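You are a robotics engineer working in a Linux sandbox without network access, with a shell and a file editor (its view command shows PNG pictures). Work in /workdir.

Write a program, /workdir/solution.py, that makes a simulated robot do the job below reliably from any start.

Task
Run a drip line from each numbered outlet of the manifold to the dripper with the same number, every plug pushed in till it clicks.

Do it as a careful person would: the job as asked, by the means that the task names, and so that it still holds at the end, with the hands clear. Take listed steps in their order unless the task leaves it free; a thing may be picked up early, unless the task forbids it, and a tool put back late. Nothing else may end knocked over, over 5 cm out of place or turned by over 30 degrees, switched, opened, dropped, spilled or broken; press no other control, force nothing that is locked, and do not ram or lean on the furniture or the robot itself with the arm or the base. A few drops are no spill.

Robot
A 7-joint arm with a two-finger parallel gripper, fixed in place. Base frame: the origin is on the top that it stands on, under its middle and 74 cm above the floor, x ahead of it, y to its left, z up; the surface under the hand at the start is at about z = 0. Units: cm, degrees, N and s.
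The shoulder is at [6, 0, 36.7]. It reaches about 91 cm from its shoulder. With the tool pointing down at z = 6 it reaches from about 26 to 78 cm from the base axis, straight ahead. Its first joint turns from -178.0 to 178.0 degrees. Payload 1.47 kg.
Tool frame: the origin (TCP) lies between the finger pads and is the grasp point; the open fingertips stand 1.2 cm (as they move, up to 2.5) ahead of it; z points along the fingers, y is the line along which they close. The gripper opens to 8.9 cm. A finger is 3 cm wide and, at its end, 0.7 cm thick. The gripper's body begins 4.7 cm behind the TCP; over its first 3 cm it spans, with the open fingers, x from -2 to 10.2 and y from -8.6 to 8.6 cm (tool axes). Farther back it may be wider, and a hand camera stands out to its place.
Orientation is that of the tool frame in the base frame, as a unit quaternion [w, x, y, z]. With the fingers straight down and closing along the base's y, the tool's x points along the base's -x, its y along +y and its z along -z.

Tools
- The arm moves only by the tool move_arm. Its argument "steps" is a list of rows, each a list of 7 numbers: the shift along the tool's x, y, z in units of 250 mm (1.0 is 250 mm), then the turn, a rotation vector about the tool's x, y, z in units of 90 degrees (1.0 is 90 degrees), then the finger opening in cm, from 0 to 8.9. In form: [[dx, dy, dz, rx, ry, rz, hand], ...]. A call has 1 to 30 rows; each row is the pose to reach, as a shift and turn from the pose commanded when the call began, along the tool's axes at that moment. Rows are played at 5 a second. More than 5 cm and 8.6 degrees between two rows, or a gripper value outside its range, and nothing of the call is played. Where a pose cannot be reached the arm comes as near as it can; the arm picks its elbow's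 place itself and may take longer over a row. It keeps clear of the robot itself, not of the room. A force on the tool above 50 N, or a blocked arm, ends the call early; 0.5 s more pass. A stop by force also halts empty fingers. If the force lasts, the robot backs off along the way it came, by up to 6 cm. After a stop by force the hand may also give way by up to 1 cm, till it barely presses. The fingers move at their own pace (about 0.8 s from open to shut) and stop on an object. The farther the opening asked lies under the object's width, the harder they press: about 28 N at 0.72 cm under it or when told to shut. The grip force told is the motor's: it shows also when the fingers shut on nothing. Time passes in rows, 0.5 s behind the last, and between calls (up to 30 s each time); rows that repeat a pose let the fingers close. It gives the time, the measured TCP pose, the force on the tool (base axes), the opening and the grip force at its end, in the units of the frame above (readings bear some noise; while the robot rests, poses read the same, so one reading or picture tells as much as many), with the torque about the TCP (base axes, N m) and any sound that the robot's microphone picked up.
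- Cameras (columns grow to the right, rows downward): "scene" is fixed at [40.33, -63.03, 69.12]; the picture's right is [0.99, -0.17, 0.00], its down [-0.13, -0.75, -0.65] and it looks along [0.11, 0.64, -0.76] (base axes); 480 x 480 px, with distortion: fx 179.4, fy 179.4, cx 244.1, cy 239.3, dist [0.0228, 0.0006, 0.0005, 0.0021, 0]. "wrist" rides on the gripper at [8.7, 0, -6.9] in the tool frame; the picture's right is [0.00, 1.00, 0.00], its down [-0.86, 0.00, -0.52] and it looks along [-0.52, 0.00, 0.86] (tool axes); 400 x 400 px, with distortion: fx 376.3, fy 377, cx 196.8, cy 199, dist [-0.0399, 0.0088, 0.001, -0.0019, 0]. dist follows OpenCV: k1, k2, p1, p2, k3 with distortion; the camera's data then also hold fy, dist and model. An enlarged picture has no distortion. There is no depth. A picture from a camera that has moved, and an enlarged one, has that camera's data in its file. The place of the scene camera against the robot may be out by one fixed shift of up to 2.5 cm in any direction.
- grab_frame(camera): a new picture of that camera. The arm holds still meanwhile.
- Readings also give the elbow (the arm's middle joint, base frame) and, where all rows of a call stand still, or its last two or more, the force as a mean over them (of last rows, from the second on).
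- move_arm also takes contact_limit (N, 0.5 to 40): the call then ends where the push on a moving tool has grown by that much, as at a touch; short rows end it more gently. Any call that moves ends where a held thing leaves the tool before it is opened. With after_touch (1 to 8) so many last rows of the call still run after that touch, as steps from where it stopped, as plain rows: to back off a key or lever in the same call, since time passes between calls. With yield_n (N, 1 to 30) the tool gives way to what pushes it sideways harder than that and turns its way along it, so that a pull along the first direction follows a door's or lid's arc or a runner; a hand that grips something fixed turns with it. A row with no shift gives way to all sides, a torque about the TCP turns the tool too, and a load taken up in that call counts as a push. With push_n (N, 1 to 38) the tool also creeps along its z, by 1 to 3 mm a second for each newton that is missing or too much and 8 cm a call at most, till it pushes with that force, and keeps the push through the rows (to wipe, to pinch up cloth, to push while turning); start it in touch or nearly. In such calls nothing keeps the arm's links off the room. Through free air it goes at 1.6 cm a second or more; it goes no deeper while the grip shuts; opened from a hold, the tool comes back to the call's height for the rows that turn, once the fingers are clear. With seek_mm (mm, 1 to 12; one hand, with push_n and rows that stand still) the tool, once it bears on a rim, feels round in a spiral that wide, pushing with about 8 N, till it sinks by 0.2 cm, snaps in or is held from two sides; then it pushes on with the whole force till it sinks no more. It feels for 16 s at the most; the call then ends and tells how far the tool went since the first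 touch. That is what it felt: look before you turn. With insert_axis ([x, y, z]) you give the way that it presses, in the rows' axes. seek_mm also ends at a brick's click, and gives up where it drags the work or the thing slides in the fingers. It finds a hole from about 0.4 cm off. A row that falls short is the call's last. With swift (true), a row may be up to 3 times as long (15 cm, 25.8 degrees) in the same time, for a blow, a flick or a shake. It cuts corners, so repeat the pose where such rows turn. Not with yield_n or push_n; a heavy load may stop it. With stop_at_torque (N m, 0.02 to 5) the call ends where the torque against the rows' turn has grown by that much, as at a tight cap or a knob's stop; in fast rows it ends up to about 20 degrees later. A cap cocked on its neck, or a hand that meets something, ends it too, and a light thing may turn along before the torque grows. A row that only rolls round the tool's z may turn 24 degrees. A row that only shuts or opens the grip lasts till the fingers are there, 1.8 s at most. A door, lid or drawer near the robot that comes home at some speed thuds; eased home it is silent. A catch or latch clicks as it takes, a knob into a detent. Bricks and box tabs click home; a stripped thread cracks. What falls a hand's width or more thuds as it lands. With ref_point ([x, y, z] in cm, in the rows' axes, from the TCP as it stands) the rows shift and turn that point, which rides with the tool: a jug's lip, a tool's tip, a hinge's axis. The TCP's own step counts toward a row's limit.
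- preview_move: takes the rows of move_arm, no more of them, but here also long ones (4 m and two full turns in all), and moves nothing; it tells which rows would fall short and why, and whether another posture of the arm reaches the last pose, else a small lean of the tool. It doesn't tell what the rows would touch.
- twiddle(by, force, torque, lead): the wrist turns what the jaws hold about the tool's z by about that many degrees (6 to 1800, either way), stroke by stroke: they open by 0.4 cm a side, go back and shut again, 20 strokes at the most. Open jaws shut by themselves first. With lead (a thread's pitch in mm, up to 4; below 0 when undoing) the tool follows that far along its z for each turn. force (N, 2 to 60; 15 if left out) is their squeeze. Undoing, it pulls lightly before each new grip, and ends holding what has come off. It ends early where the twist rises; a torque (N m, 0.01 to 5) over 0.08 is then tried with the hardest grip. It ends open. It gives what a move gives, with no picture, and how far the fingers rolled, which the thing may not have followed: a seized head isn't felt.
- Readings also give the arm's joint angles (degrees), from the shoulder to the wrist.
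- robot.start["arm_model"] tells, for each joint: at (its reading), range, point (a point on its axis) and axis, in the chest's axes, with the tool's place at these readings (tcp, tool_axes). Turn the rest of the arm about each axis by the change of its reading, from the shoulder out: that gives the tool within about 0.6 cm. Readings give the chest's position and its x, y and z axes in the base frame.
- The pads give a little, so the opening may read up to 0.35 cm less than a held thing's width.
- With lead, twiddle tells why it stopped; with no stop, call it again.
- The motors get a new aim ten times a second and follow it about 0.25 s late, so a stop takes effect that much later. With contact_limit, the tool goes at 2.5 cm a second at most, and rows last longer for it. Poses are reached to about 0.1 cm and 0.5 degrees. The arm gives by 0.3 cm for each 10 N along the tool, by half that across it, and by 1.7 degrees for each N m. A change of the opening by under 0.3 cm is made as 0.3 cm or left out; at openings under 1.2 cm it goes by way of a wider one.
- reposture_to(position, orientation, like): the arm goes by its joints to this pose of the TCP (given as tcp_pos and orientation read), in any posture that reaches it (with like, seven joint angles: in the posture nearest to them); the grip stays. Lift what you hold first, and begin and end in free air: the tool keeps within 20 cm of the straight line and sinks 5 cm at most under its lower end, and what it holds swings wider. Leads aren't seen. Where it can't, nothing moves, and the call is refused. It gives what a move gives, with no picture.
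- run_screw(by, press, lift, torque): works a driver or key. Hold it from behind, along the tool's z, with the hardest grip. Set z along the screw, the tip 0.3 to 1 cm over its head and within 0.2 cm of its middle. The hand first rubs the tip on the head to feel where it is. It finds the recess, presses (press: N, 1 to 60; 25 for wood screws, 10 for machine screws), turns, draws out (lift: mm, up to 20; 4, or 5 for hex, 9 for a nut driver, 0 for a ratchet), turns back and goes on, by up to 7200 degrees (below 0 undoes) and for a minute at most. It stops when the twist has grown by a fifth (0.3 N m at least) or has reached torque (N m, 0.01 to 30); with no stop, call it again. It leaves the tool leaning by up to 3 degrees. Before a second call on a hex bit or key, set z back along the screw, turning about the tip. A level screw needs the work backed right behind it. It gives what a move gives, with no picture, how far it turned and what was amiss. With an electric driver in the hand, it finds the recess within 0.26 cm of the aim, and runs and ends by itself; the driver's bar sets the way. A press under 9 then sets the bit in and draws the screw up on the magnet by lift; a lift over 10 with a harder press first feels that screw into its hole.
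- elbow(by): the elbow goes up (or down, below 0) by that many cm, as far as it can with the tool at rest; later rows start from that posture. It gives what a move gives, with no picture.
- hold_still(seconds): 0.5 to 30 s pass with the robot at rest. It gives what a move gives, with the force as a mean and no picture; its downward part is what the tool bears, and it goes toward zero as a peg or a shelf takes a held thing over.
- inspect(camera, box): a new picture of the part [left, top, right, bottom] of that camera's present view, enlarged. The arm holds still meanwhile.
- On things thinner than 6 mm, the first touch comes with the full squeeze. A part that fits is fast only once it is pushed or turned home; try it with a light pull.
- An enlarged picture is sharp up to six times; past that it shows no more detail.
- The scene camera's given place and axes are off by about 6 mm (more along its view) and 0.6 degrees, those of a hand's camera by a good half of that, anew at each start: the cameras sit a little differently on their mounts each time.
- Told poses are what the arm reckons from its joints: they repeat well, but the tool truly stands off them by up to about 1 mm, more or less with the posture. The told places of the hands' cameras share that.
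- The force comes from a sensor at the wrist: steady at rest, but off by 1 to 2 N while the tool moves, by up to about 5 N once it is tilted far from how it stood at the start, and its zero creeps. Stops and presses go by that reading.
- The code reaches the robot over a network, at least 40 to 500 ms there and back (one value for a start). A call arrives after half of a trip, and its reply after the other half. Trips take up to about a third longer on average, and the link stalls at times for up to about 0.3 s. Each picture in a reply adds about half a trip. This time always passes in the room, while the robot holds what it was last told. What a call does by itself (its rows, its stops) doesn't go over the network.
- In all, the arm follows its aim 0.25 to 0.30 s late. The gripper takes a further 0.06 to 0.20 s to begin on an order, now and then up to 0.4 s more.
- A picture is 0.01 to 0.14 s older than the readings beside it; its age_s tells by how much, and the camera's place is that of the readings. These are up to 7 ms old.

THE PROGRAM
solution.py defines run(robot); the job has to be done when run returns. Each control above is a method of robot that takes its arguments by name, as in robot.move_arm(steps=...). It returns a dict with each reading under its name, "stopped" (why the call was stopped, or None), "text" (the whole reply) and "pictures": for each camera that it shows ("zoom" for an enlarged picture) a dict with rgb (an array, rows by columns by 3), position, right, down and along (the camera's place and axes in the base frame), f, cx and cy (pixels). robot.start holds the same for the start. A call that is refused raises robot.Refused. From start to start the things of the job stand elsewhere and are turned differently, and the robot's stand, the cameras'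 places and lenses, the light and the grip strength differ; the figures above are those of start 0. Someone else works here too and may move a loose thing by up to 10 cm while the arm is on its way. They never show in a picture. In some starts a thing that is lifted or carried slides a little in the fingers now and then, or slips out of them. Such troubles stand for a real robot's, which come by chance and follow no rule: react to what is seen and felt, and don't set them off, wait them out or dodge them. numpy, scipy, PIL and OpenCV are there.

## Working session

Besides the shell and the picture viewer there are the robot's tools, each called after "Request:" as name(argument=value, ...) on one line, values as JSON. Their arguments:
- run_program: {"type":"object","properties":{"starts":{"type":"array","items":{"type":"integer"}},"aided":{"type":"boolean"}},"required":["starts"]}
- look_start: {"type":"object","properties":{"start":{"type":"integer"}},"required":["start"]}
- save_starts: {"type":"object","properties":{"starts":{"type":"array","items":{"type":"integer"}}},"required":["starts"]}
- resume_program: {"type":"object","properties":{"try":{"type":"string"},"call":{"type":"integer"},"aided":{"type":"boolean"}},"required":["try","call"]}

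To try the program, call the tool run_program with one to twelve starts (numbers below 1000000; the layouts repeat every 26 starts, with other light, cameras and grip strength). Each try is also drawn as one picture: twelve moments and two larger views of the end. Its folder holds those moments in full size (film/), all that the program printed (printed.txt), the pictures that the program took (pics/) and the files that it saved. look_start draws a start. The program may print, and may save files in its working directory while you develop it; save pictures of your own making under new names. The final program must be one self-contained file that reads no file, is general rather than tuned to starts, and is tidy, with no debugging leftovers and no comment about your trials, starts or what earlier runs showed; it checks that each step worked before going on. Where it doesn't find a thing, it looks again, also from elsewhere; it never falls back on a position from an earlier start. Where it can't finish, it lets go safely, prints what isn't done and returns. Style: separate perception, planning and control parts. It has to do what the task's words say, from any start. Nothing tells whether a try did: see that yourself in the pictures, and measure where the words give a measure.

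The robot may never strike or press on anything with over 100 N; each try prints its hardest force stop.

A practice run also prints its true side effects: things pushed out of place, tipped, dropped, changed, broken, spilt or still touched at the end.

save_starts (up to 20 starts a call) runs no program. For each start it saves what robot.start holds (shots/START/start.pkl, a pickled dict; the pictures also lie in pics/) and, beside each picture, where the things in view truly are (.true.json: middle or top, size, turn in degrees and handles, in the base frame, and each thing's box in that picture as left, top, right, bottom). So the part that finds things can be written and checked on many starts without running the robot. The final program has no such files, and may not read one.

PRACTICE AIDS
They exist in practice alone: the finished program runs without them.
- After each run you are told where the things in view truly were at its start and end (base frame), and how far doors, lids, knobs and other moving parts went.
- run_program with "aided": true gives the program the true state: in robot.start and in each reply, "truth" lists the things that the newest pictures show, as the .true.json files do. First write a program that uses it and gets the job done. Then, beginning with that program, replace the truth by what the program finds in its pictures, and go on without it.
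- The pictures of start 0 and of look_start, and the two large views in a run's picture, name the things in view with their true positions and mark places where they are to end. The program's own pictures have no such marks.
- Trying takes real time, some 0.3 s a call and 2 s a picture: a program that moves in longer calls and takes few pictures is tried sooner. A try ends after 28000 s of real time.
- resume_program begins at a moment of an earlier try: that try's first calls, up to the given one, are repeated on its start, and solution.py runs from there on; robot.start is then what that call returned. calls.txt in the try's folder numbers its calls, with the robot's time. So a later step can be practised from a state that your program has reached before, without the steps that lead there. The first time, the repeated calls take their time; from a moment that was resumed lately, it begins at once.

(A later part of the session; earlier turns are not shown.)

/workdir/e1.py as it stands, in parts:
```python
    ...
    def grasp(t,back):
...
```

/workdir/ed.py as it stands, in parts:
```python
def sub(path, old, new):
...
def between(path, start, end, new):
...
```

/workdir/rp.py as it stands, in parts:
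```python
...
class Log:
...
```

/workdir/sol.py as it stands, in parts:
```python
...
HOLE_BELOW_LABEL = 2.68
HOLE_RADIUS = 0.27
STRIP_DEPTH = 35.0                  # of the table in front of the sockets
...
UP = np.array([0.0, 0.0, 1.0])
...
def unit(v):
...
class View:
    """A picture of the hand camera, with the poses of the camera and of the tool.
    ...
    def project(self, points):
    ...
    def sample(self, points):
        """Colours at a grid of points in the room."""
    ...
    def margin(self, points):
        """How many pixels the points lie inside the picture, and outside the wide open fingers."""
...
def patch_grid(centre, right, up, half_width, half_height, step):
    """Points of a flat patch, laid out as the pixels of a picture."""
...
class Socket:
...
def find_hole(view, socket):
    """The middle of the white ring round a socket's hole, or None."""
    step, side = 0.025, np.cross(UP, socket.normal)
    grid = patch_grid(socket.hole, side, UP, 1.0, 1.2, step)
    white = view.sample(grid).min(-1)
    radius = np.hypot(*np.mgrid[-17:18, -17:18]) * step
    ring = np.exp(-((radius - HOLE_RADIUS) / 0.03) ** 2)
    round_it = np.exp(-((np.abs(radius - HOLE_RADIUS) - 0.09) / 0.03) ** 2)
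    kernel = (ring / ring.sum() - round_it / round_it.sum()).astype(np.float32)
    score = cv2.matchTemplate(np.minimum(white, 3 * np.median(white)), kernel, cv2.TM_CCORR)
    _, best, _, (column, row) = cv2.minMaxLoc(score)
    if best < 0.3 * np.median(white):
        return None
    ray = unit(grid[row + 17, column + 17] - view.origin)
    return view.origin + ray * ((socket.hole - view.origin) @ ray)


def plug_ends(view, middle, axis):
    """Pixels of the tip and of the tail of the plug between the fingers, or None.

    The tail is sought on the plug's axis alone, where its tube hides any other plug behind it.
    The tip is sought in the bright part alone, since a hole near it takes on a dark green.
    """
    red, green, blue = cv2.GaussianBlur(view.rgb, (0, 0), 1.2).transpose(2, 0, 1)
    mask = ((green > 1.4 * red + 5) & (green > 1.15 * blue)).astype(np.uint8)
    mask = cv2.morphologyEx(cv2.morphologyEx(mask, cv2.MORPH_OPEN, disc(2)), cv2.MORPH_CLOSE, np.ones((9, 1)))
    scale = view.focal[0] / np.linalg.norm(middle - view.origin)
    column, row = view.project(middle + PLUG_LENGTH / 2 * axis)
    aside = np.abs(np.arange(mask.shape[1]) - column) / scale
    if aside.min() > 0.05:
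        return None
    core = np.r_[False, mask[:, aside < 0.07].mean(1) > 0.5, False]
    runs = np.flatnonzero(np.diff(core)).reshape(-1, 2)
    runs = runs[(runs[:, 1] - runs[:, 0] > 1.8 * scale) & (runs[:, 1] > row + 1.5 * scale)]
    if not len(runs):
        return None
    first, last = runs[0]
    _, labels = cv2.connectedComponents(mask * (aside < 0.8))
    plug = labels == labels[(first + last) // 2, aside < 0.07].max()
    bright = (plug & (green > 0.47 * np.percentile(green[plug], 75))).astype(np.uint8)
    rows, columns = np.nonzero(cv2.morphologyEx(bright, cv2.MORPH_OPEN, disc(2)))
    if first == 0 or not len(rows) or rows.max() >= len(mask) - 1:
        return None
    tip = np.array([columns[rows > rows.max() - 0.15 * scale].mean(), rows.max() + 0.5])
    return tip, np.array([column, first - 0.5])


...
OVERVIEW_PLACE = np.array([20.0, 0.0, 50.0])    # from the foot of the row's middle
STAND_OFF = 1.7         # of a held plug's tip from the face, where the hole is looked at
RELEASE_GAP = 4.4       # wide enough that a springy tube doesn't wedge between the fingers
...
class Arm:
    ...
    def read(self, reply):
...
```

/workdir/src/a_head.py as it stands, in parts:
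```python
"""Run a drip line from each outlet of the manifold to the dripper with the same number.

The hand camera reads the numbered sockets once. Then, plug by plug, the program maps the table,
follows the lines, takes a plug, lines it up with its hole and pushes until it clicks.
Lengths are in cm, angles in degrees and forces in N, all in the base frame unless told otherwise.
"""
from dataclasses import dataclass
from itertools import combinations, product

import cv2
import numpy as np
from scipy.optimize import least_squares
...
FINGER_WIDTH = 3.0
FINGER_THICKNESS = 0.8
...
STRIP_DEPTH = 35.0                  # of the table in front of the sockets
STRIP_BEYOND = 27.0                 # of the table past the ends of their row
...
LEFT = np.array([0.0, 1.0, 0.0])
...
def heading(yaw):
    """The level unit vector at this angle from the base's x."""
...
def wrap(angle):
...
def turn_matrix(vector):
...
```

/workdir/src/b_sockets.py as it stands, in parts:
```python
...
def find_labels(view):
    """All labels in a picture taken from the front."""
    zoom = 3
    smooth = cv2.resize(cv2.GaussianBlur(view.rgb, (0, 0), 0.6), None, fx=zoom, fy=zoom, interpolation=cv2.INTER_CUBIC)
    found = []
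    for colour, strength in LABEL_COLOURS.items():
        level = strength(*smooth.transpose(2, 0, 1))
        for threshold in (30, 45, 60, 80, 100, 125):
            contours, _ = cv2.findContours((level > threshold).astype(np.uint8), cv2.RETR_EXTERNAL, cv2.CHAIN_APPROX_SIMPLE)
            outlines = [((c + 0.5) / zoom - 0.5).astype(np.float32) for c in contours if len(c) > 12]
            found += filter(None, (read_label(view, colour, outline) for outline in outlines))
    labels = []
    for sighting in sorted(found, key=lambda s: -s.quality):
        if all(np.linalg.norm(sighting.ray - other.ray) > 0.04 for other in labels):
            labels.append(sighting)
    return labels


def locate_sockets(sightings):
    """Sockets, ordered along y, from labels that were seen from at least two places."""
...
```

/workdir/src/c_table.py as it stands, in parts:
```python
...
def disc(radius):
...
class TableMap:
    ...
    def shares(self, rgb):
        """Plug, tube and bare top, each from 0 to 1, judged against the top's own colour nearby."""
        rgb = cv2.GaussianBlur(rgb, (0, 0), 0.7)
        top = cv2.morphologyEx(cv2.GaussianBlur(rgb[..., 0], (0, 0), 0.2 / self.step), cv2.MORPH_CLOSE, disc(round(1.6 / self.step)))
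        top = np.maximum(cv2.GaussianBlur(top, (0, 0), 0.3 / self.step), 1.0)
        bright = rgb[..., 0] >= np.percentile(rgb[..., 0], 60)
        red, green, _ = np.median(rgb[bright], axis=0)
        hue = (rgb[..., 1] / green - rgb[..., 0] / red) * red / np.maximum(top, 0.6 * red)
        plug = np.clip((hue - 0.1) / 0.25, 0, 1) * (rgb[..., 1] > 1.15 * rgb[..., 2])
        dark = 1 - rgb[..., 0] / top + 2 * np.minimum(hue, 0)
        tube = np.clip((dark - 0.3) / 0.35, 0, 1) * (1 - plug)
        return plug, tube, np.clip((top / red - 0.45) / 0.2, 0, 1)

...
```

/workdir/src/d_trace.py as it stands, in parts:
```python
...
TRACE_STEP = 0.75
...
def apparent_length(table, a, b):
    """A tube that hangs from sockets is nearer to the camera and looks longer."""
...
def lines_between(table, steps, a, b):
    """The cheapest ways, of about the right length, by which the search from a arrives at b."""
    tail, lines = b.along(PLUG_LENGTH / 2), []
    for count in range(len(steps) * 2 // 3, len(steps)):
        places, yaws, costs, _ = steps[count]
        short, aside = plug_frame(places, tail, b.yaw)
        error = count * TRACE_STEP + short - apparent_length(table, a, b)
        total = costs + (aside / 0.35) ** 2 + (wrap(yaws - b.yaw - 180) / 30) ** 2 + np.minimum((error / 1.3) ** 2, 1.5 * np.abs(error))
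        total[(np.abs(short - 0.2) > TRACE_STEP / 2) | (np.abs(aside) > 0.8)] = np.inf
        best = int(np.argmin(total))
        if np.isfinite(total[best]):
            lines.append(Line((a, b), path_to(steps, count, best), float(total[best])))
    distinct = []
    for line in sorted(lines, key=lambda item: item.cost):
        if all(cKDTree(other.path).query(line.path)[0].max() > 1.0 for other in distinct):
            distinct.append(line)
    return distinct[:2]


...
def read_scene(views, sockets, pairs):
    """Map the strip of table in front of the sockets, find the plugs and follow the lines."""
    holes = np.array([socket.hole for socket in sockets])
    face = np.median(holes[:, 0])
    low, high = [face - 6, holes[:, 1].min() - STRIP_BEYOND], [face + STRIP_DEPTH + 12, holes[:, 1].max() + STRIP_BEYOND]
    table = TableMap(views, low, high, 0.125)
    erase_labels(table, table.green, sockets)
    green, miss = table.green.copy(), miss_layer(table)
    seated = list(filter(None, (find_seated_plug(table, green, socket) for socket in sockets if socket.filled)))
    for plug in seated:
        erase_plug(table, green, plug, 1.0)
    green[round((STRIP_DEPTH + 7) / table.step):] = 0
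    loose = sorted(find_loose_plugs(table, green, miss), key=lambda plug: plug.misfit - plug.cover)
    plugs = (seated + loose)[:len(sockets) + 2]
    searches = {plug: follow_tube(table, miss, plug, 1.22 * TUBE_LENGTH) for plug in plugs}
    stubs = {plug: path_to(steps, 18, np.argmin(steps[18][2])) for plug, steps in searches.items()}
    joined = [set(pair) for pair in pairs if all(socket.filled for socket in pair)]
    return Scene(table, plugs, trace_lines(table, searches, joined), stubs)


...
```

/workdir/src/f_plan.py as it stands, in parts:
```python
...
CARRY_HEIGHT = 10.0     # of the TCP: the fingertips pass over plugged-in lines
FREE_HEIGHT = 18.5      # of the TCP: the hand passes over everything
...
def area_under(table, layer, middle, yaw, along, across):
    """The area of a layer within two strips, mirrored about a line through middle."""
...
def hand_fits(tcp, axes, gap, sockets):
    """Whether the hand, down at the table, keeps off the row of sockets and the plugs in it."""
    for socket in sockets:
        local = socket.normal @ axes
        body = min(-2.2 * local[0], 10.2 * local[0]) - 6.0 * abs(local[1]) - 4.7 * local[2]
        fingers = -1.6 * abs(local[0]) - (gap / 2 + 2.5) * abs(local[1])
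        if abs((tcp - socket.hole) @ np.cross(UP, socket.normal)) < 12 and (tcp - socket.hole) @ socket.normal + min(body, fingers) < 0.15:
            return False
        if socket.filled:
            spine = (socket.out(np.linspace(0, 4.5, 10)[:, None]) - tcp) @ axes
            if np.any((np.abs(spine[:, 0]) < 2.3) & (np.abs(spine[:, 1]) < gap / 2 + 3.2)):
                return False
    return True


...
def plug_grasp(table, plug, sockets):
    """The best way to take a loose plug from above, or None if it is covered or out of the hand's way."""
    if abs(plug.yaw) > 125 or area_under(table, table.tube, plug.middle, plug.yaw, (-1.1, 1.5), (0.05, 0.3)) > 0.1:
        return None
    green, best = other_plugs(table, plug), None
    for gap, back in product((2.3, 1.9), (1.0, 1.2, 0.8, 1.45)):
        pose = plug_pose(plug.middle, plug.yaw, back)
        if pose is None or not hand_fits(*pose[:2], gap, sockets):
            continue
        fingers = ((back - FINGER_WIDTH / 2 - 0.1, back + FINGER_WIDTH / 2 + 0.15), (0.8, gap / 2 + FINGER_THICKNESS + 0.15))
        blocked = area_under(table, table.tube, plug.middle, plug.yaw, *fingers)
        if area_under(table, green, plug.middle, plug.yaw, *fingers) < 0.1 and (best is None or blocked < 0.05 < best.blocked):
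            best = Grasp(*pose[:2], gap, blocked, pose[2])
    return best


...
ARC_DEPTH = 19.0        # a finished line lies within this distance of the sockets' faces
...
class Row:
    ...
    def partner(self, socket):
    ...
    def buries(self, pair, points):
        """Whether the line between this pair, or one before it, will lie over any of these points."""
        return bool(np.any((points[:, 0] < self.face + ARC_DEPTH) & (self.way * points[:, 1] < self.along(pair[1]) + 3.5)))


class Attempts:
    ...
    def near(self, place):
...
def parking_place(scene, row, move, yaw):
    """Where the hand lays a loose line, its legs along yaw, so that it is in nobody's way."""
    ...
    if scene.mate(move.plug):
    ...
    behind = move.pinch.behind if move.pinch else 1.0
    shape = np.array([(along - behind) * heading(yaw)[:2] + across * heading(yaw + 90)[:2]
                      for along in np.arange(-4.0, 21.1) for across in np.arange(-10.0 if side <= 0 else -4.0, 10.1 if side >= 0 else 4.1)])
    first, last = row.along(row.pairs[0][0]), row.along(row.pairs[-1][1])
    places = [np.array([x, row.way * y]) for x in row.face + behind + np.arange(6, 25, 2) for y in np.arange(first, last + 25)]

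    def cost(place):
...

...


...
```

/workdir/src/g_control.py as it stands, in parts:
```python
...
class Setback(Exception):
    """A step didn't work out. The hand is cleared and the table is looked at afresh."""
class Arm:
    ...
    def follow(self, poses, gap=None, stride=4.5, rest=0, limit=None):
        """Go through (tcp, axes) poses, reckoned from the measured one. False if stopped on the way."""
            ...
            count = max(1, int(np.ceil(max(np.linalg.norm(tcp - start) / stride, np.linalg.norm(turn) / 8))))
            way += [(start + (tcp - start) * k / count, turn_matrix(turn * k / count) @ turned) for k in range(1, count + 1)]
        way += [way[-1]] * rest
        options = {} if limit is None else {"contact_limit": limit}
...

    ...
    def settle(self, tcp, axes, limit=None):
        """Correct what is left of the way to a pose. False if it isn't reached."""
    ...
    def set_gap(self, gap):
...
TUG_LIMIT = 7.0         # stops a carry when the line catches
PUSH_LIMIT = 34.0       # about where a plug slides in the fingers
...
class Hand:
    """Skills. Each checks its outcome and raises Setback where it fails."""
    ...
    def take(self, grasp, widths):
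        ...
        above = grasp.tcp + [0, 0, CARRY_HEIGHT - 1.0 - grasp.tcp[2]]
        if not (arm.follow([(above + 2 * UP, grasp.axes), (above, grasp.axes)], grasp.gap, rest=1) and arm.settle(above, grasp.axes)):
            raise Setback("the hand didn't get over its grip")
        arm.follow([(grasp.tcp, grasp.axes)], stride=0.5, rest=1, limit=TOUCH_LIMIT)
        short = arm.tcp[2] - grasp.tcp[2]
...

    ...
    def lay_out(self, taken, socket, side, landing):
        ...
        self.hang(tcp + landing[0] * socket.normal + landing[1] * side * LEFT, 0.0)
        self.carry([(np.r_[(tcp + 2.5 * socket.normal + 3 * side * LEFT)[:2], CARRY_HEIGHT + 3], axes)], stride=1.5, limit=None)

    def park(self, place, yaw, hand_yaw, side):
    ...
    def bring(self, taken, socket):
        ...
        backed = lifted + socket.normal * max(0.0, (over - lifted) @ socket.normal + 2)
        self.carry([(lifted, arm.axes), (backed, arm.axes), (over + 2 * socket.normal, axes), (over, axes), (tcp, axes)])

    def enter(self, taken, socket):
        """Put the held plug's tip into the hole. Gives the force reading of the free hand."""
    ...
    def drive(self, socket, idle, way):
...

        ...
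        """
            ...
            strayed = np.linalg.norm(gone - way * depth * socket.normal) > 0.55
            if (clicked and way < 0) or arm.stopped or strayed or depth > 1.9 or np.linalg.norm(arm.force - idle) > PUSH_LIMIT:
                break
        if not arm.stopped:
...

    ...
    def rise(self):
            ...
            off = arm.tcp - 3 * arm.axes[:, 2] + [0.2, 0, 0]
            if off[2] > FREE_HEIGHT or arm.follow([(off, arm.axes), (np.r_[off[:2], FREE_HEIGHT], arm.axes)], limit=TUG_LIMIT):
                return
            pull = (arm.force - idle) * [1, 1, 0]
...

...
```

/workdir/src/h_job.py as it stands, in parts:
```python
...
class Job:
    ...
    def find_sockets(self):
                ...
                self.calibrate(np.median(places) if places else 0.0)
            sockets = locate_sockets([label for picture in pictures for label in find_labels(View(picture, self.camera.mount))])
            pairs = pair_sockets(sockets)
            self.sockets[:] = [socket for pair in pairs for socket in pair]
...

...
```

View /workdir/v/a.png

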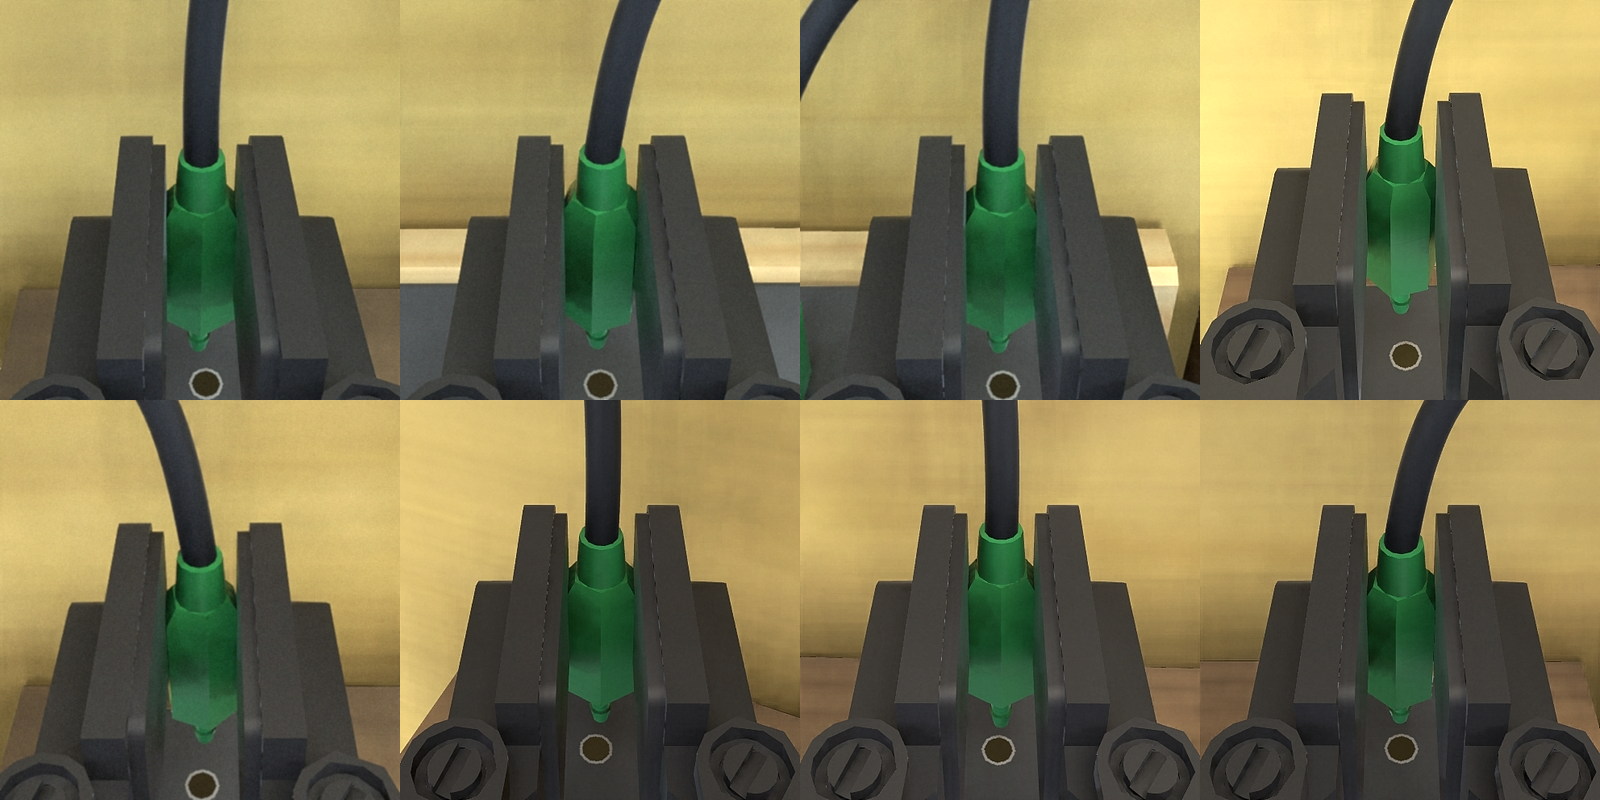

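```bash
cd /workdir && cat > t8.py <<'EOF'
from rp import *
import re, glob
out=[]
for d in sorted(glob.glob('runs/01[68]_start*')+glob.glob('runs/020_start*')):
    d=d[5:]; L=Log(d); T=open(f'runs/{d}/out.txt').read()
    for m in re.finditer(r'\[(\d+)\] find_hole (.*)',T):
        i=int(m[1]); v=L.view(i); s=min(L.sockets,key=lambda s:np.linalg.norm(s.hole-v.tcp))
        out.append((d,i,L.log[i][2]['pictures']['zoom'],L.mount,s.hole,s.normal))
pickle.dump(out,open('v/holes.pkl','wb')); print(len(out))
EOF
python3 t8.py; cat > t9.py <<'EOF'
from rp import *
D=pickle.load(open('v/holes.pkl','rb'))
R=[]
for d,i,pic,mount,hole,normal in D:
    view=View(pic,mount)
    step, side = 0.025, np.cross(UP, normal)
    grid = patch_grid(hole, side, UP, 1.0, 1.2, step)
    white = view.sample(grid).min(-1)
    radius = np.hypot(*np.mgrid[-17:18, -17:18]) * step
    res=[]
    for rr in (0.23,0.25,0.27,0.29,0.31):
        ring = np.exp(-((radius - rr) / 0.03) ** 2)
        round_it = np.exp(-((np.abs(radius - rr) - 0.09) / 0.03) ** 2)
        kernel = (ring / ring.sum() - round_it / round_it.sum()).astype(np.float32)
        score = cv2.matchTemplate(np.minimum(white, 3 * np.median(white)), kernel, cv2.TM_CCORR)
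        _, best, _, (c, r) = cv2.minMaxLoc(score)
        far=score.copy(); cv2.circle(far,(c,r),6,0,-1)
        res.append((best/np.median(white),far.max()/np.median(white),(grid[r+17,c+17]-hole)[1:],np.median(white),best))
    R.append([x[0] for x in res])
    k=int(np.argmax(R[-1]))
    if res[2][0]<0.36 or res[2][1]>0.6*res[2][0]: print(d,i,np.array(R[-1]),'2nd %.2f'%res[2][1],res[2][2],'med %.0f best %.0f'%res[2][3:], 'margin', view.margin(hole).round(), view.project(hole).round())
R=np.array(R); print(R.mean(0), np.bincount(R.argmax(1)))
EOF
python3 t9.py
```

```text
263
016_start5 39 [0.21 0.2  0.33 0.98 1.16] 2nd 0.20 [ 0.05 -0.05] med 45 best 15 margin 41.0 [199. 358.]
016_start5 94 [0.21 0.2  0.35 1.01 1.18] 2nd 0.20 [ 0.05 -0.02] med 42 best 15 margin 48.0 [199. 351.]
016_start5 138 [0.22 0.21 0.33 1.01 1.21] 2nd 0.19 [ 0.1  -0.05] med 43 best 14 margin 66.0 [196. 333.]
016_start5 208 [0.22 0.2  0.31 1.01 1.2 ] 2nd 0.20 [ 0.07 -0.05] med 45 best 14 margin 61.0 [200. 338.]
016_start5 242 [0.2  0.2  0.32 0.99 1.17] 2nd 0.21 [ 0.07 -0.07] med 49 best 16 margin 53.0 [200. 346.]
016_start5 270 [0.21 0.19 0.35 1.02 1.2 ] 2nd 0.18 [ 0.07 -0.07] med 44 best 15 margin 44.0 [197. 355.]
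016_start5 309 [0.21 0.2  0.27 0.9  1.11] 2nd 0.18 [ 0.02 -0.05] med 40 best 11 margin 48.0 [203. 351.]
016_start5 393 [0.22 0.22 0.3  0.95 1.13] 2nd 0.19 [-0.02 -0.05] med 45 best 14 margin 49.0 [203. 350.]
016_start5 438 [0.21 0.21 0.34 1.   1.18] 2nd 0.19 [ 0.05 -0.05] med 44 best 15 margin 45.0 [199. 354.]
016_start5 467 [0.22 0.21 0.29 0.93 1.13] 2nd 0.19 [ 0.15 -0.05] med 34 best 10 margin 62.0 [195. 337.]
016_start7 269 [0.2  0.19 0.32 0.85 0.99] 2nd 0.17 [ 0.   -0.02] med 45 best 14 margin 53.0 [201. 346.]
016_start7 336 [0.19 0.19 0.34 0.92 1.06] 2nd 0.17 [ 0.02 -0.05] med 48 best 17 margin 46.0 [201. 353.]
016_start7 380 [0.22 0.21 0.33 0.88 1.05] 2nd 0.19 [ 0.   -0.05] med 36 best 12 margin 50.0 [204. 349.]
016_start9 69 [0.21 0.22 0.36 1.07 1.23] 2nd 0.23 [-0.07  0.05] med 38 best 14 margin 43.0 [196. 356.]
016_start9 197 [0.21 0.2  0.34 0.95 1.1 ] 2nd 0.18 [0.02 0.03] med 42 best 14 margin 57.0 [196. 342.]
016_start9 389 [0.24 0.23 0.32 0.96 1.13] 2nd 0.20 [ 0.02 -0.02] med 36 best 12 margin 39.0 [195. 360.]
018_start14 411 [0.17 0.15 0.34 0.72 0.82] 2nd 0.14 [0.02 0.  ] med 45 best 15 margin 69.0 [205. 330.]
018_start5 102 [0.25 0.22 0.29 0.87 1.11] 2nd 0.21 [ 0.2  -0.12] med 36 best 11 margin 42.0 [201. 357.]
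018_start5 132 [0.19 0.17 0.28 0.89 1.08] 2nd 0.17 [ 0.07 -0.07] med 42 best 12 margin 48.0 [201. 351.]
018_start5 165 [0.21 0.22 0.27 0.95 1.17] 2nd 0.21 [ 0.02 -0.12] med 44 best 12 margin 44.0 [200. 355.]
018_start5 230 [0.27 0.25 0.33 1.09 1.31] 2nd 0.22 [ 0.05 -0.07] med 40 best 13 margin 47.0 [206. 352.]
018_start5 260 [0.19 0.19 0.23 0.81 1.03] 2nd 0.17 [-0.05 -0.12] med 49 best 11 margin 43.0 [195. 356.]
018_start5 287 [0.2  0.18 0.31 0.95 1.13] 2nd 0.17 [ 0.05 -0.05] med 44 best 14 margin 51.0 [199. 348.]
018_start5 316 [0.21 0.22 0.32 1.01 1.21] 2nd 0.21 [ 0.1  -0.07] med 44 best 14 margin 47.0 [202. 352.]
018_start5 425 [0.24 0.21 0.33 0.93 1.07] 2nd 0.19 [ 0.05 -0.02] med 44 best 14 margin 48.0 [195. 351.]
018_start7 218 [0.2  0.19 0.34 0.91 1.07] 2nd 0.18 [0. 0.] med 43 best 15 margin 47.0 [202. 352.]
018_start7 278 [0.22 0.2  0.36 0.98 1.14] 2nd 0.18 [ 0.02 -0.05] med 44 best 16 margin 60.0 [203. 339.]
018_start7 438 [0.21 0.19 0.35 0.96 1.14] 2nd 0.20 [-0.02 -0.05] med 35 best 12 margin 46.0 [204. 353.]
020_start21 78 [0.41 0.34 0.35 0.67 0.88] 2nd 0.32 [-0.45  0.08] med 52 best 18 margin -2.0 [203. 401.]
020_start21 150 [0.31 0.32 0.36 0.61 0.75] 2nd 0.30 [ 0.   -0.25] med 52 best 19 margin -4.0 [203. 403.]
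020_start21 186 [0.28 0.26 0.29 0.9  1.1 ] 2nd 0.25 [-0.05 -0.25] med 53 best 15 margin 4.0 [204. 395.]
020_start21 222 [0.27 0.26 0.24 0.73 0.89] 2nd 0.22 [0.15 0.33] med 54 best 13 margin 4.0 [201. 395.]
020_start21 254 [0.27 0.25 0.24 0.78 1.01] 2nd 0.23 [-0.1   0.33] med 55 best 13 margin 2.0 [203. 397.]
020_start21 284 [0.31 0.36 0.32 0.65 0.78] 2nd 0.30 [-0.02 -0.2 ] med 50 best 16 margin 2.0 [198. 397.]
020_start21 319 [0.29 0.28 0.31 0.85 1.  ] 2nd 0.28 [ 0.   -0.22] med 54 best 17 margin 5.0 [201. 394.]
020_start21 346 [0.31 0.32 0.37 0.64 0.77] 2nd 0.33 [-0.02 -0.2 ] med 49 best 18 margin 1.0 [196. 398.]
020_start21 376 [0.31 0.3  0.33 0.6  0.73] 2nd 0.30 [ 0.   -0.22] med 46 best 15 margin -1.0 [202. 400.]
020_start21 408 [0.26 0.27 0.33 0.48 0.59] 2nd 0.24 [ 0.  -0.2] med 50 best 16 margin -4.0 [204. 403.]
020_start24 73 [0.21 0.19 0.36 1.02 1.18] 2nd 0.18 [-0.12  0.05] med 50 best 18 margin 49.0 [200. 350.]
020_start24 101 [0.21 0.2  0.36 0.99 1.14] 2nd 0.19 [-0.12  0.05] med 57 best 21 margin 46.0 [202. 353.]
020_start24 160 [0.19 0.17 0.3  0.88 1.02] 2nd 0.15 [-0.12  0.08] med 60 best 18 margin 49.0 [201. 350.]
020_start24 221 [0.24 0.21 0.35 0.94 1.07] 2nd 0.19 [-0.12  0.1 ] med 58 best 21 margin 48.0 [199. 351.]
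020_start24 253 [0.19 0.19 0.35 0.96 1.11] 2nd 0.19 [-0.12  0.03] med 60 best 21 margin 44.0 [203. 355.]
020_start24 312 [0.19 0.17 0.34 0.97 1.11] 2nd 0.16 [-0.12  0.05] med 60 best 21 margin 45.0 [199. 354.]
020_start24 340 [0.17 0.16 0.3  0.88 1.01] 2nd 0.16 [-0.12  0.08] med 54 best 16 margin 47.0 [199. 352.]
020_start32 91 [0.38 0.38 0.32 0.64 0.76] 2nd 0.29 [0.05 0.03] med 45 best 14 margin 14.0 [208. 385.]
020_start32 123 [0.43 0.4  0.37 0.69 0.84] 2nd 0.34 [-0.37  0.43] med 49 best 18 margin 15.0 [204. 384.]
020_start32 207 [0.43 0.39 0.37 0.68 0.83] 2nd 0.33 [-0.4  0.4] med 53 best 20 margin 13.0 [204. 386.]
020_start32 307 [0.31 0.29 0.34 0.87 1.01] 2nd 0.29 [0.02 0.03] med 53 best 18 margin 17.0 [206. 382.]
020_start32 357 [0.28 0.28 0.36 0.85 0.98] 2nd 0.27 [0.05 0.05] med 56 best 20 margin 19.0 [209. 380.]
020_start32 384 [0.26 0.24 0.3  0.84 1.  ] 2nd 0.23 [0.02 0.03] med 51 best 15 margin 15.0 [203. 384.]
020_start34 91 [0.21 0.19 0.33 0.92 1.1 ] 2nd 0.19 [-0.12 -0.07] med 46 best 15 margin 37.0 [203. 362.]
020_start34 124 [0.23 0.2  0.31 0.93 1.13] 2nd 0.18 [-0.1 -0.1] med 49 best 15 margin 37.0 [200. 362.]
020_start34 156 [0.2  0.19 0.33 0.9  1.07] 2nd 0.18 [-0.1  -0.07] med 53 best 18 margin 43.0 [199. 356.]
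020_start34 188 [0.21 0.19 0.33 0.93 1.12] 2nd 0.17 [-0.07 -0.1 ] med 54 best 18 margin 37.0 [197. 362.]
020_start34 220 [0.21 0.2  0.32 0.88 1.05] 2nd 0.19 [-0.07 -0.05] med 61 best 20 margin 32.0 [205. 367.]
020_start34 251 [0.25 0.24 0.36 1.   1.2 ] 2nd 0.24 [-0.1  -0.05] med 49 best 18 margin 36.0 [205. 363.]
020_start34 318 [0.22 0.2  0.33 0.9  1.08] 2nd 0.18 [-0.1  -0.07] med 59 best 19 margin 40.0 [199. 359.]
020_start36 141 [0.23 0.21 0.34 0.95 1.09] 2nd 0.20 [-0.07  0.03] med 43 best 15 margin 31.0 [201. 368.]
020_start36 230 [0.21 0.2  0.34 0.99 1.15] 2nd 0.18 [-0.12  0.05] med 46 best 16 margin 36.0 [198. 363.]
020_start36 328 [0.21 0.19 0.34 1.   1.17] 2nd 0.18 [-0.1   0.05] med 51 best 17 margin 37.0 [203. 362.]
020_start36 361 [0.25 0.24 0.4  1.06 1.21] 2nd 0.24 [-0.07  0.03] med 46 best 18 margin 36.0 [207. 363.]
020_start36 388 [0.24 0.21 0.35 1.03 1.21] 2nd 0.20 [-0.1   0.03] med 42 best 15 margin 35.0 [207. 364.]
020_start39 166 [0.21 0.19 0.36 0.93 1.07] 2nd 0.18 [-0.05  0.  ] med 47 best 17 margin 24.0 [204. 375.]
020_start39 225 [0.23 0.19 0.34 0.93 1.09] 2nd 0.17 [-0.07 -0.05] med 45 best 15 margin 25.0 [203. 374.]
020_start39 287 [0.23 0.2  0.33 0.93 1.09] 2nd 0.19 [-0.05 -0.02] med 48 best 16 margin 35.0 [201. 364.]
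020_start39 318 [0.22 0.21 0.32 0.88 1.04] 2nd 0.21 [-0.05  0.  ] med 51 best 17 margin 28.0 [206. 371.]
020_start45 340 [0.23 0.19 0.34 0.99 1.17] 2nd 0.18 [-0.15 -0.05] med 44 best 15 margin 65.0 [195. 334.]
020_start46 73 [0.18 0.18 0.35 0.89 1.02] 2nd 0.17 [0.  0.1] med 42 best 15 margin 48.0 [197. 351.]
[0.22 0.21 0.41 0.95 1.07] [  0   0   0   1 262]
```

```bash
cd /workdir && python3 - <<'EOF'
from ed import *
sub('a_head.py','HOLE_RADIUS = 0.27','RING_RADIUS = 0.305                 # of the white ring round a hole')
between('e_close.py','    radius = np.hypot(*np.mgrid[-17:18','def plug_ends','''    half = 19
    off_ring = np.abs(np.hypot(*np.mgrid[-half:half + 1, -half:half + 1]) * step - RING_RADIUS)
    ring, round_it = (np.exp(-((off_ring - off) / 0.03) ** 2) for off in (0.0, 0.09))
    kernel = (ring / ring.sum() - round_it / round_it.sum()).astype(np.float32)
    score = cv2.matchTemplate(np.minimum(white, 3 * np.median(white)), kernel, cv2.TM_CCORR)
    _, best, _, (column, row) = cv2.minMaxLoc(score)
    if best < 0.45 * np.median(white):
        return None
    ray = unit(grid[row + half, column + half] - view.origin)
    return view.origin + ray * ((socket.hole - view.origin) @ ray)


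''')
sub('e_close.py','patch_grid(socket.hole, side, UP, 1.0, 1.2, step)','patch_grid(socket.hole, side, UP, 1.1, 1.3, step)')
sub('f_plan.py','STAND_OFF = 1.7 ','STAND_OFF = 1.2 ')
EOF
./build.sh dev; python3 - <<'EOF'
from rp import *
D=pickle.load(open('v/holes.pkl','rb')); E=[]
for d,i,pic,mount,hole,normal in D:
    h=find_hole(View(pic,mount),Socket('x',None,hole,normal))
    if h is None: print('none',d,i)
    else: E.append(np.r_[h-hole,h[2]])
E=np.array(E); print(len(E),E.mean(0),E.std(0),E.min(0),E.max(0))
EOF
awk 'length>120{print FILENAME":"FNR": "length}' src/*.py; python3 -m pyflakes sol.py 2>&1 | head; python3 - <<'EOF'
import re
s=open('/workdir/sol.py').read()
names=set(re.findall(r'^([A-Z_]+)\b',s,re.M))|set(re.findall(r'def (\w+)',s))|set(re.findall(r'class (\w+)',s))
print([n for n in names if len(re.findall(r'\b'+n+r'\b',s))<2])
EOF
```

```text
263 [ 0.   -0.03 -0.    4.56] [0.03 0.07 0.05 0.06] [-0.06 -0.15 -0.2   4.29] [0.12 0.15 0.09 4.69]
src/b_sockets.py:127: 124
src/c_table.py:29: 133
src/d_trace.py:84: 136
src/d_trace.py:184: 121
src/f_plan.py:134: 139
src/f_plan.py:163: 125
src/f_plan.py:165: 127
src/f_plan.py:273: 123
src/f_plan.py:385: 140
src/f_plan.py:387: 127
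src/g_control.py:34: 125
src/g_control.py:133: 134
src/g_control.py:174: 128
src/g_control.py:196: 121
src/g_control.py:244: 127
src/g_control.py:304: 127
src/h_job.py:55: 128
python3.13: No module named pyflakes
[]
```

```bash
cd /workdir && python3 - <<'EOF'
from ed import *
between('a_head.py','"""Run a drip','from dataclasses','''"""Run a drip line from each outlet of the manifold to the dripper with the same number.

The hand camera reads the numbered sockets and pairs them up. The pairs are then worked off along
their row. Before each move the program maps the table and follows the lines on it. A line is taken
by one plug, lifted clear of the others and laid out toward its first socket; its free plug then
goes to the partner. Each plug is lined up with its hole by sight and pushed until it clicks.
Loose lines that a new one would bury are put aside first.

Lengths are in cm, angles in degrees and forces in N, all in the base frame unless told otherwise.
"""
''')
sub('b_sockets.py','''            contours, _ = cv2.findContours((level > threshold).astype(np.uint8), cv2.RETR_EXTERNAL, cv2.CHAIN_APPROX_SIMPLE)
''','''            mask = (level > threshold).astype(np.uint8)
            contours, _ = cv2.findContours(mask, cv2.RETR_EXTERNAL, cv2.CHAIN_APPROX_SIMPLE)
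''')
sub('c_table.py','''        top = cv2.morphologyEx(cv2.GaussianBlur(rgb[..., 0], (0, 0), 0.2 / self.step), cv2.MORPH_CLOSE, disc(round(1.6 / self.step)))
''','''        top = cv2.GaussianBlur(rgb[..., 0], (0, 0), 0.2 / self.step)
        top = cv2.morphologyEx(top, cv2.MORPH_CLOSE, disc(round(1.6 / self.step)))
''')
sub('d_trace.py','''        error = count * TRACE_STEP + short - apparent_length(table, a, b)
        total = costs + (aside / 0.35) ** 2 + (wrap(yaws - b.yaw - 180) / 30) ** 2 + np.minimum((error / 1.3) ** 2, 1.5 * np.abs(error))
''','''        error = np.abs(count * TRACE_STEP + short - apparent_length(table, a, b))
        arrival = (aside / 0.35) ** 2 + (wrap(yaws - b.yaw - 180) / 30) ** 2
        total = costs + arrival + np.minimum((error / 1.3) ** 2, 1.5 * error)
''')
sub('d_trace.py','''    low, high = [face - 6, holes[:, 1].min() - STRIP_BEYOND], [face + STRIP_DEPTH + 12, holes[:, 1].max() + STRIP_BEYOND]
''','''    low = [face - 6, holes[:, 1].min() - STRIP_BEYOND]
    high = [face + STRIP_DEPTH + 12, holes[:, 1].max() + STRIP_BEYOND]
''')
sub('f_plan.py','''        if abs((tcp - socket.hole) @ np.cross(UP, socket.normal)) < 12 and (tcp - socket.hole) @ socket.normal + min(body, fingers) < 0.15:
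''','''        offset = tcp - socket.hole
        if abs(offset @ np.cross(UP, socket.normal)) < 12 and offset @ socket.normal + min(body, fingers) < 0.15:
''')
sub('f_plan.py','''        fingers = ((back - FINGER_WIDTH / 2 - 0.1, back + FINGER_WIDTH / 2 + 0.15), (0.8, gap / 2 + FINGER_THICKNESS + 0.15))
        blocked = area_under(table, table.tube, plug.middle, plug.yaw, *fingers)
        if area_under(table, green, plug.middle, plug.yaw, *fingers) < 0.1 and (best is None or blocked < 0.05 < best.blocked):
''','''        along = (back - FINGER_WIDTH / 2 - 0.1, back + FINGER_WIDTH / 2 + 0.15)
        across = (0.8, gap / 2 + FINGER_THICKNESS + 0.15)
        blocked, plugs = (area_under(table, layer, plug.middle, plug.yaw, along, across) for layer in (table.tube, green))
        if plugs < 0.1 and (best is None or blocked < 0.05 < best.blocked):
''')
sub('f_plan.py','''        blocked, plugs = (area_under(table, layer, plug.middle, plug.yaw, along, across) for layer in (table.tube, green))
        if plugs < 0.1 and (best is None or blocked < 0.05 < best.blocked):
''','''        if area_under(table, green, plug.middle, plug.yaw, along, across) >= 0.1:
            continue
        blocked = area_under(table, table.tube, plug.middle, plug.yaw, along, across)
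        if best is None or blocked < 0.05 < best.blocked:
''')
sub('f_plan.py','''        return bool(np.any((points[:, 0] < self.face + ARC_DEPTH) & (self.way * points[:, 1] < self.along(pair[1]) + 3.5)))
''','''        near = points[points[:, 0] < self.face + ARC_DEPTH]
        return bool(np.any(self.way * near[:, 1] < self.along(pair[1]) + 3.5))
''')
sub('f_plan.py','''    shape = np.array([(along - behind) * heading(yaw)[:2] + across * heading(yaw + 90)[:2]
                      for along in np.arange(-4.0, 21.1) for across in np.arange(-10.0 if side <= 0 else -4.0, 10.1 if side >= 0 else 4.1)])
''','''    width = np.arange(-10.0 if side <= 0 else -4.0, 10.1 if side >= 0 else 4.1)
    shape = np.array([(along - behind) * heading(yaw)[:2] + across * heading(yaw + 90)[:2]
                      for along, across in product(np.arange(-4.0, 21.1), width)])
''')
sub('f_plan.py','''    places = [np.array([x, row.way * y]) for x in row.face + behind + np.arange(6, 25, 2) for y in np.arange(first, last + 25)]
''','''    places = np.array(list(product(row.face + behind + np.arange(6, 25, 2), row.way * np.arange(first, last + 25))))
''')
sub('g_control.py','''            way += [(start + (tcp - start) * k / count, turn_matrix(turn * k / count) @ turned) for k in range(1, count + 1)]
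''','''            shares = np.arange(1, count + 1) / count
            way += [(start + share * (tcp - start), turn_matrix(share * turn) @ turned) for share in shares]
''')
sub('g_control.py','''        if not (arm.follow([(above + 2 * UP, grasp.axes), (above, grasp.axes)], grasp.gap, rest=1) and arm.settle(above, grasp.axes)):
''','''        if not (arm.follow([(above + 2 * UP, grasp.axes), (above, grasp.axes)], grasp.gap, rest=1)
                and arm.settle(above, grasp.axes)):
''')
sub('g_control.py','''        self.carry([(np.r_[(tcp + 2.5 * socket.normal + 3 * side * LEFT)[:2], CARRY_HEIGHT + 3], axes)], stride=1.5, limit=None)
''','''        low = np.r_[(tcp + 2.5 * socket.normal + 3 * side * LEFT)[:2], CARRY_HEIGHT + 3]
        self.carry([(low, axes)], stride=1.5, limit=None)
''')
sub('g_control.py','''        self.carry([(lifted, arm.axes), (backed, arm.axes), (over + 2 * socket.normal, axes), (over, axes), (tcp, axes)])
''','''        self.carry([(lifted, arm.axes), (backed, arm.axes),
                    (over + 2 * socket.normal, axes), (over, axes), (tcp, axes)])
''')
sub('g_control.py','''            if (clicked and way < 0) or arm.stopped or strayed or depth > 1.9 or np.linalg.norm(arm.force - idle) > PUSH_LIMIT:
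''','''            overloaded = np.linalg.norm(arm.force - idle) > PUSH_LIMIT
            if (clicked and way < 0) or arm.stopped or strayed or overloaded or depth > 1.9:
''')
sub('g_control.py','''            if off[2] > FREE_HEIGHT or arm.follow([(off, arm.axes), (np.r_[off[:2], FREE_HEIGHT], arm.axes)], limit=TUG_LIMIT):
''','''            poses = [(off, arm.axes), (np.r_[off[:2], FREE_HEIGHT], arm.axes)]
            if off[2] > FREE_HEIGHT or arm.follow(poses, limit=TUG_LIMIT):
''')
sub('h_job.py','''            sockets = locate_sockets([label for picture in pictures for label in find_labels(View(picture, self.camera.mount))])
''','''            views = [View(picture, self.camera.mount) for picture in pictures]
            sockets = locate_sockets([label for view in views for label in find_labels(view)])
''')
EOF
awk 'length>120{print FILENAME":"FNR": "length}' src/*.py; cat > stress.py <<'EOF'

# ---------------- stress: let go of the line in mid-carry now and then ----------------
import random
_carry = Hand.carry
RNG = None
def carry(self, poses, stride=4.5, limit=TUG_LIMIT):
    global RNG
    if RNG is None: RNG = random.Random(int(REC.start['pictures']['wrist']['f'] * 1000)); RNG.left = 3
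    if RNG.left and RNG.random() < 0.2:
        RNG.left -= 1
        k = RNG.randrange(len(poses)); s = RNG.uniform(0.2, 1.0)
        prev = poses[k - 1] if k else (self.arm.tcp, self.arm.axes)
        _carry(self, poses[:k] + [(prev[0] + s * (poses[k][0] - prev[0]), prev[1])], stride, limit)
        print('   [%d] STRESS drop at' % (len(REC.log) - 1), self.arm.tcp)
        self.arm.set_gap(3.0); self.arm.set_gap(0.0)
        raise Setback('the line slipped out of the fingers')
    return _carry(self, poses, stride, limit)
Hand.carry = carry
MOST_STEPS = 45
EOF
./build.sh dev && cat stress.py >> solution.py
```

```text
(no output)
```

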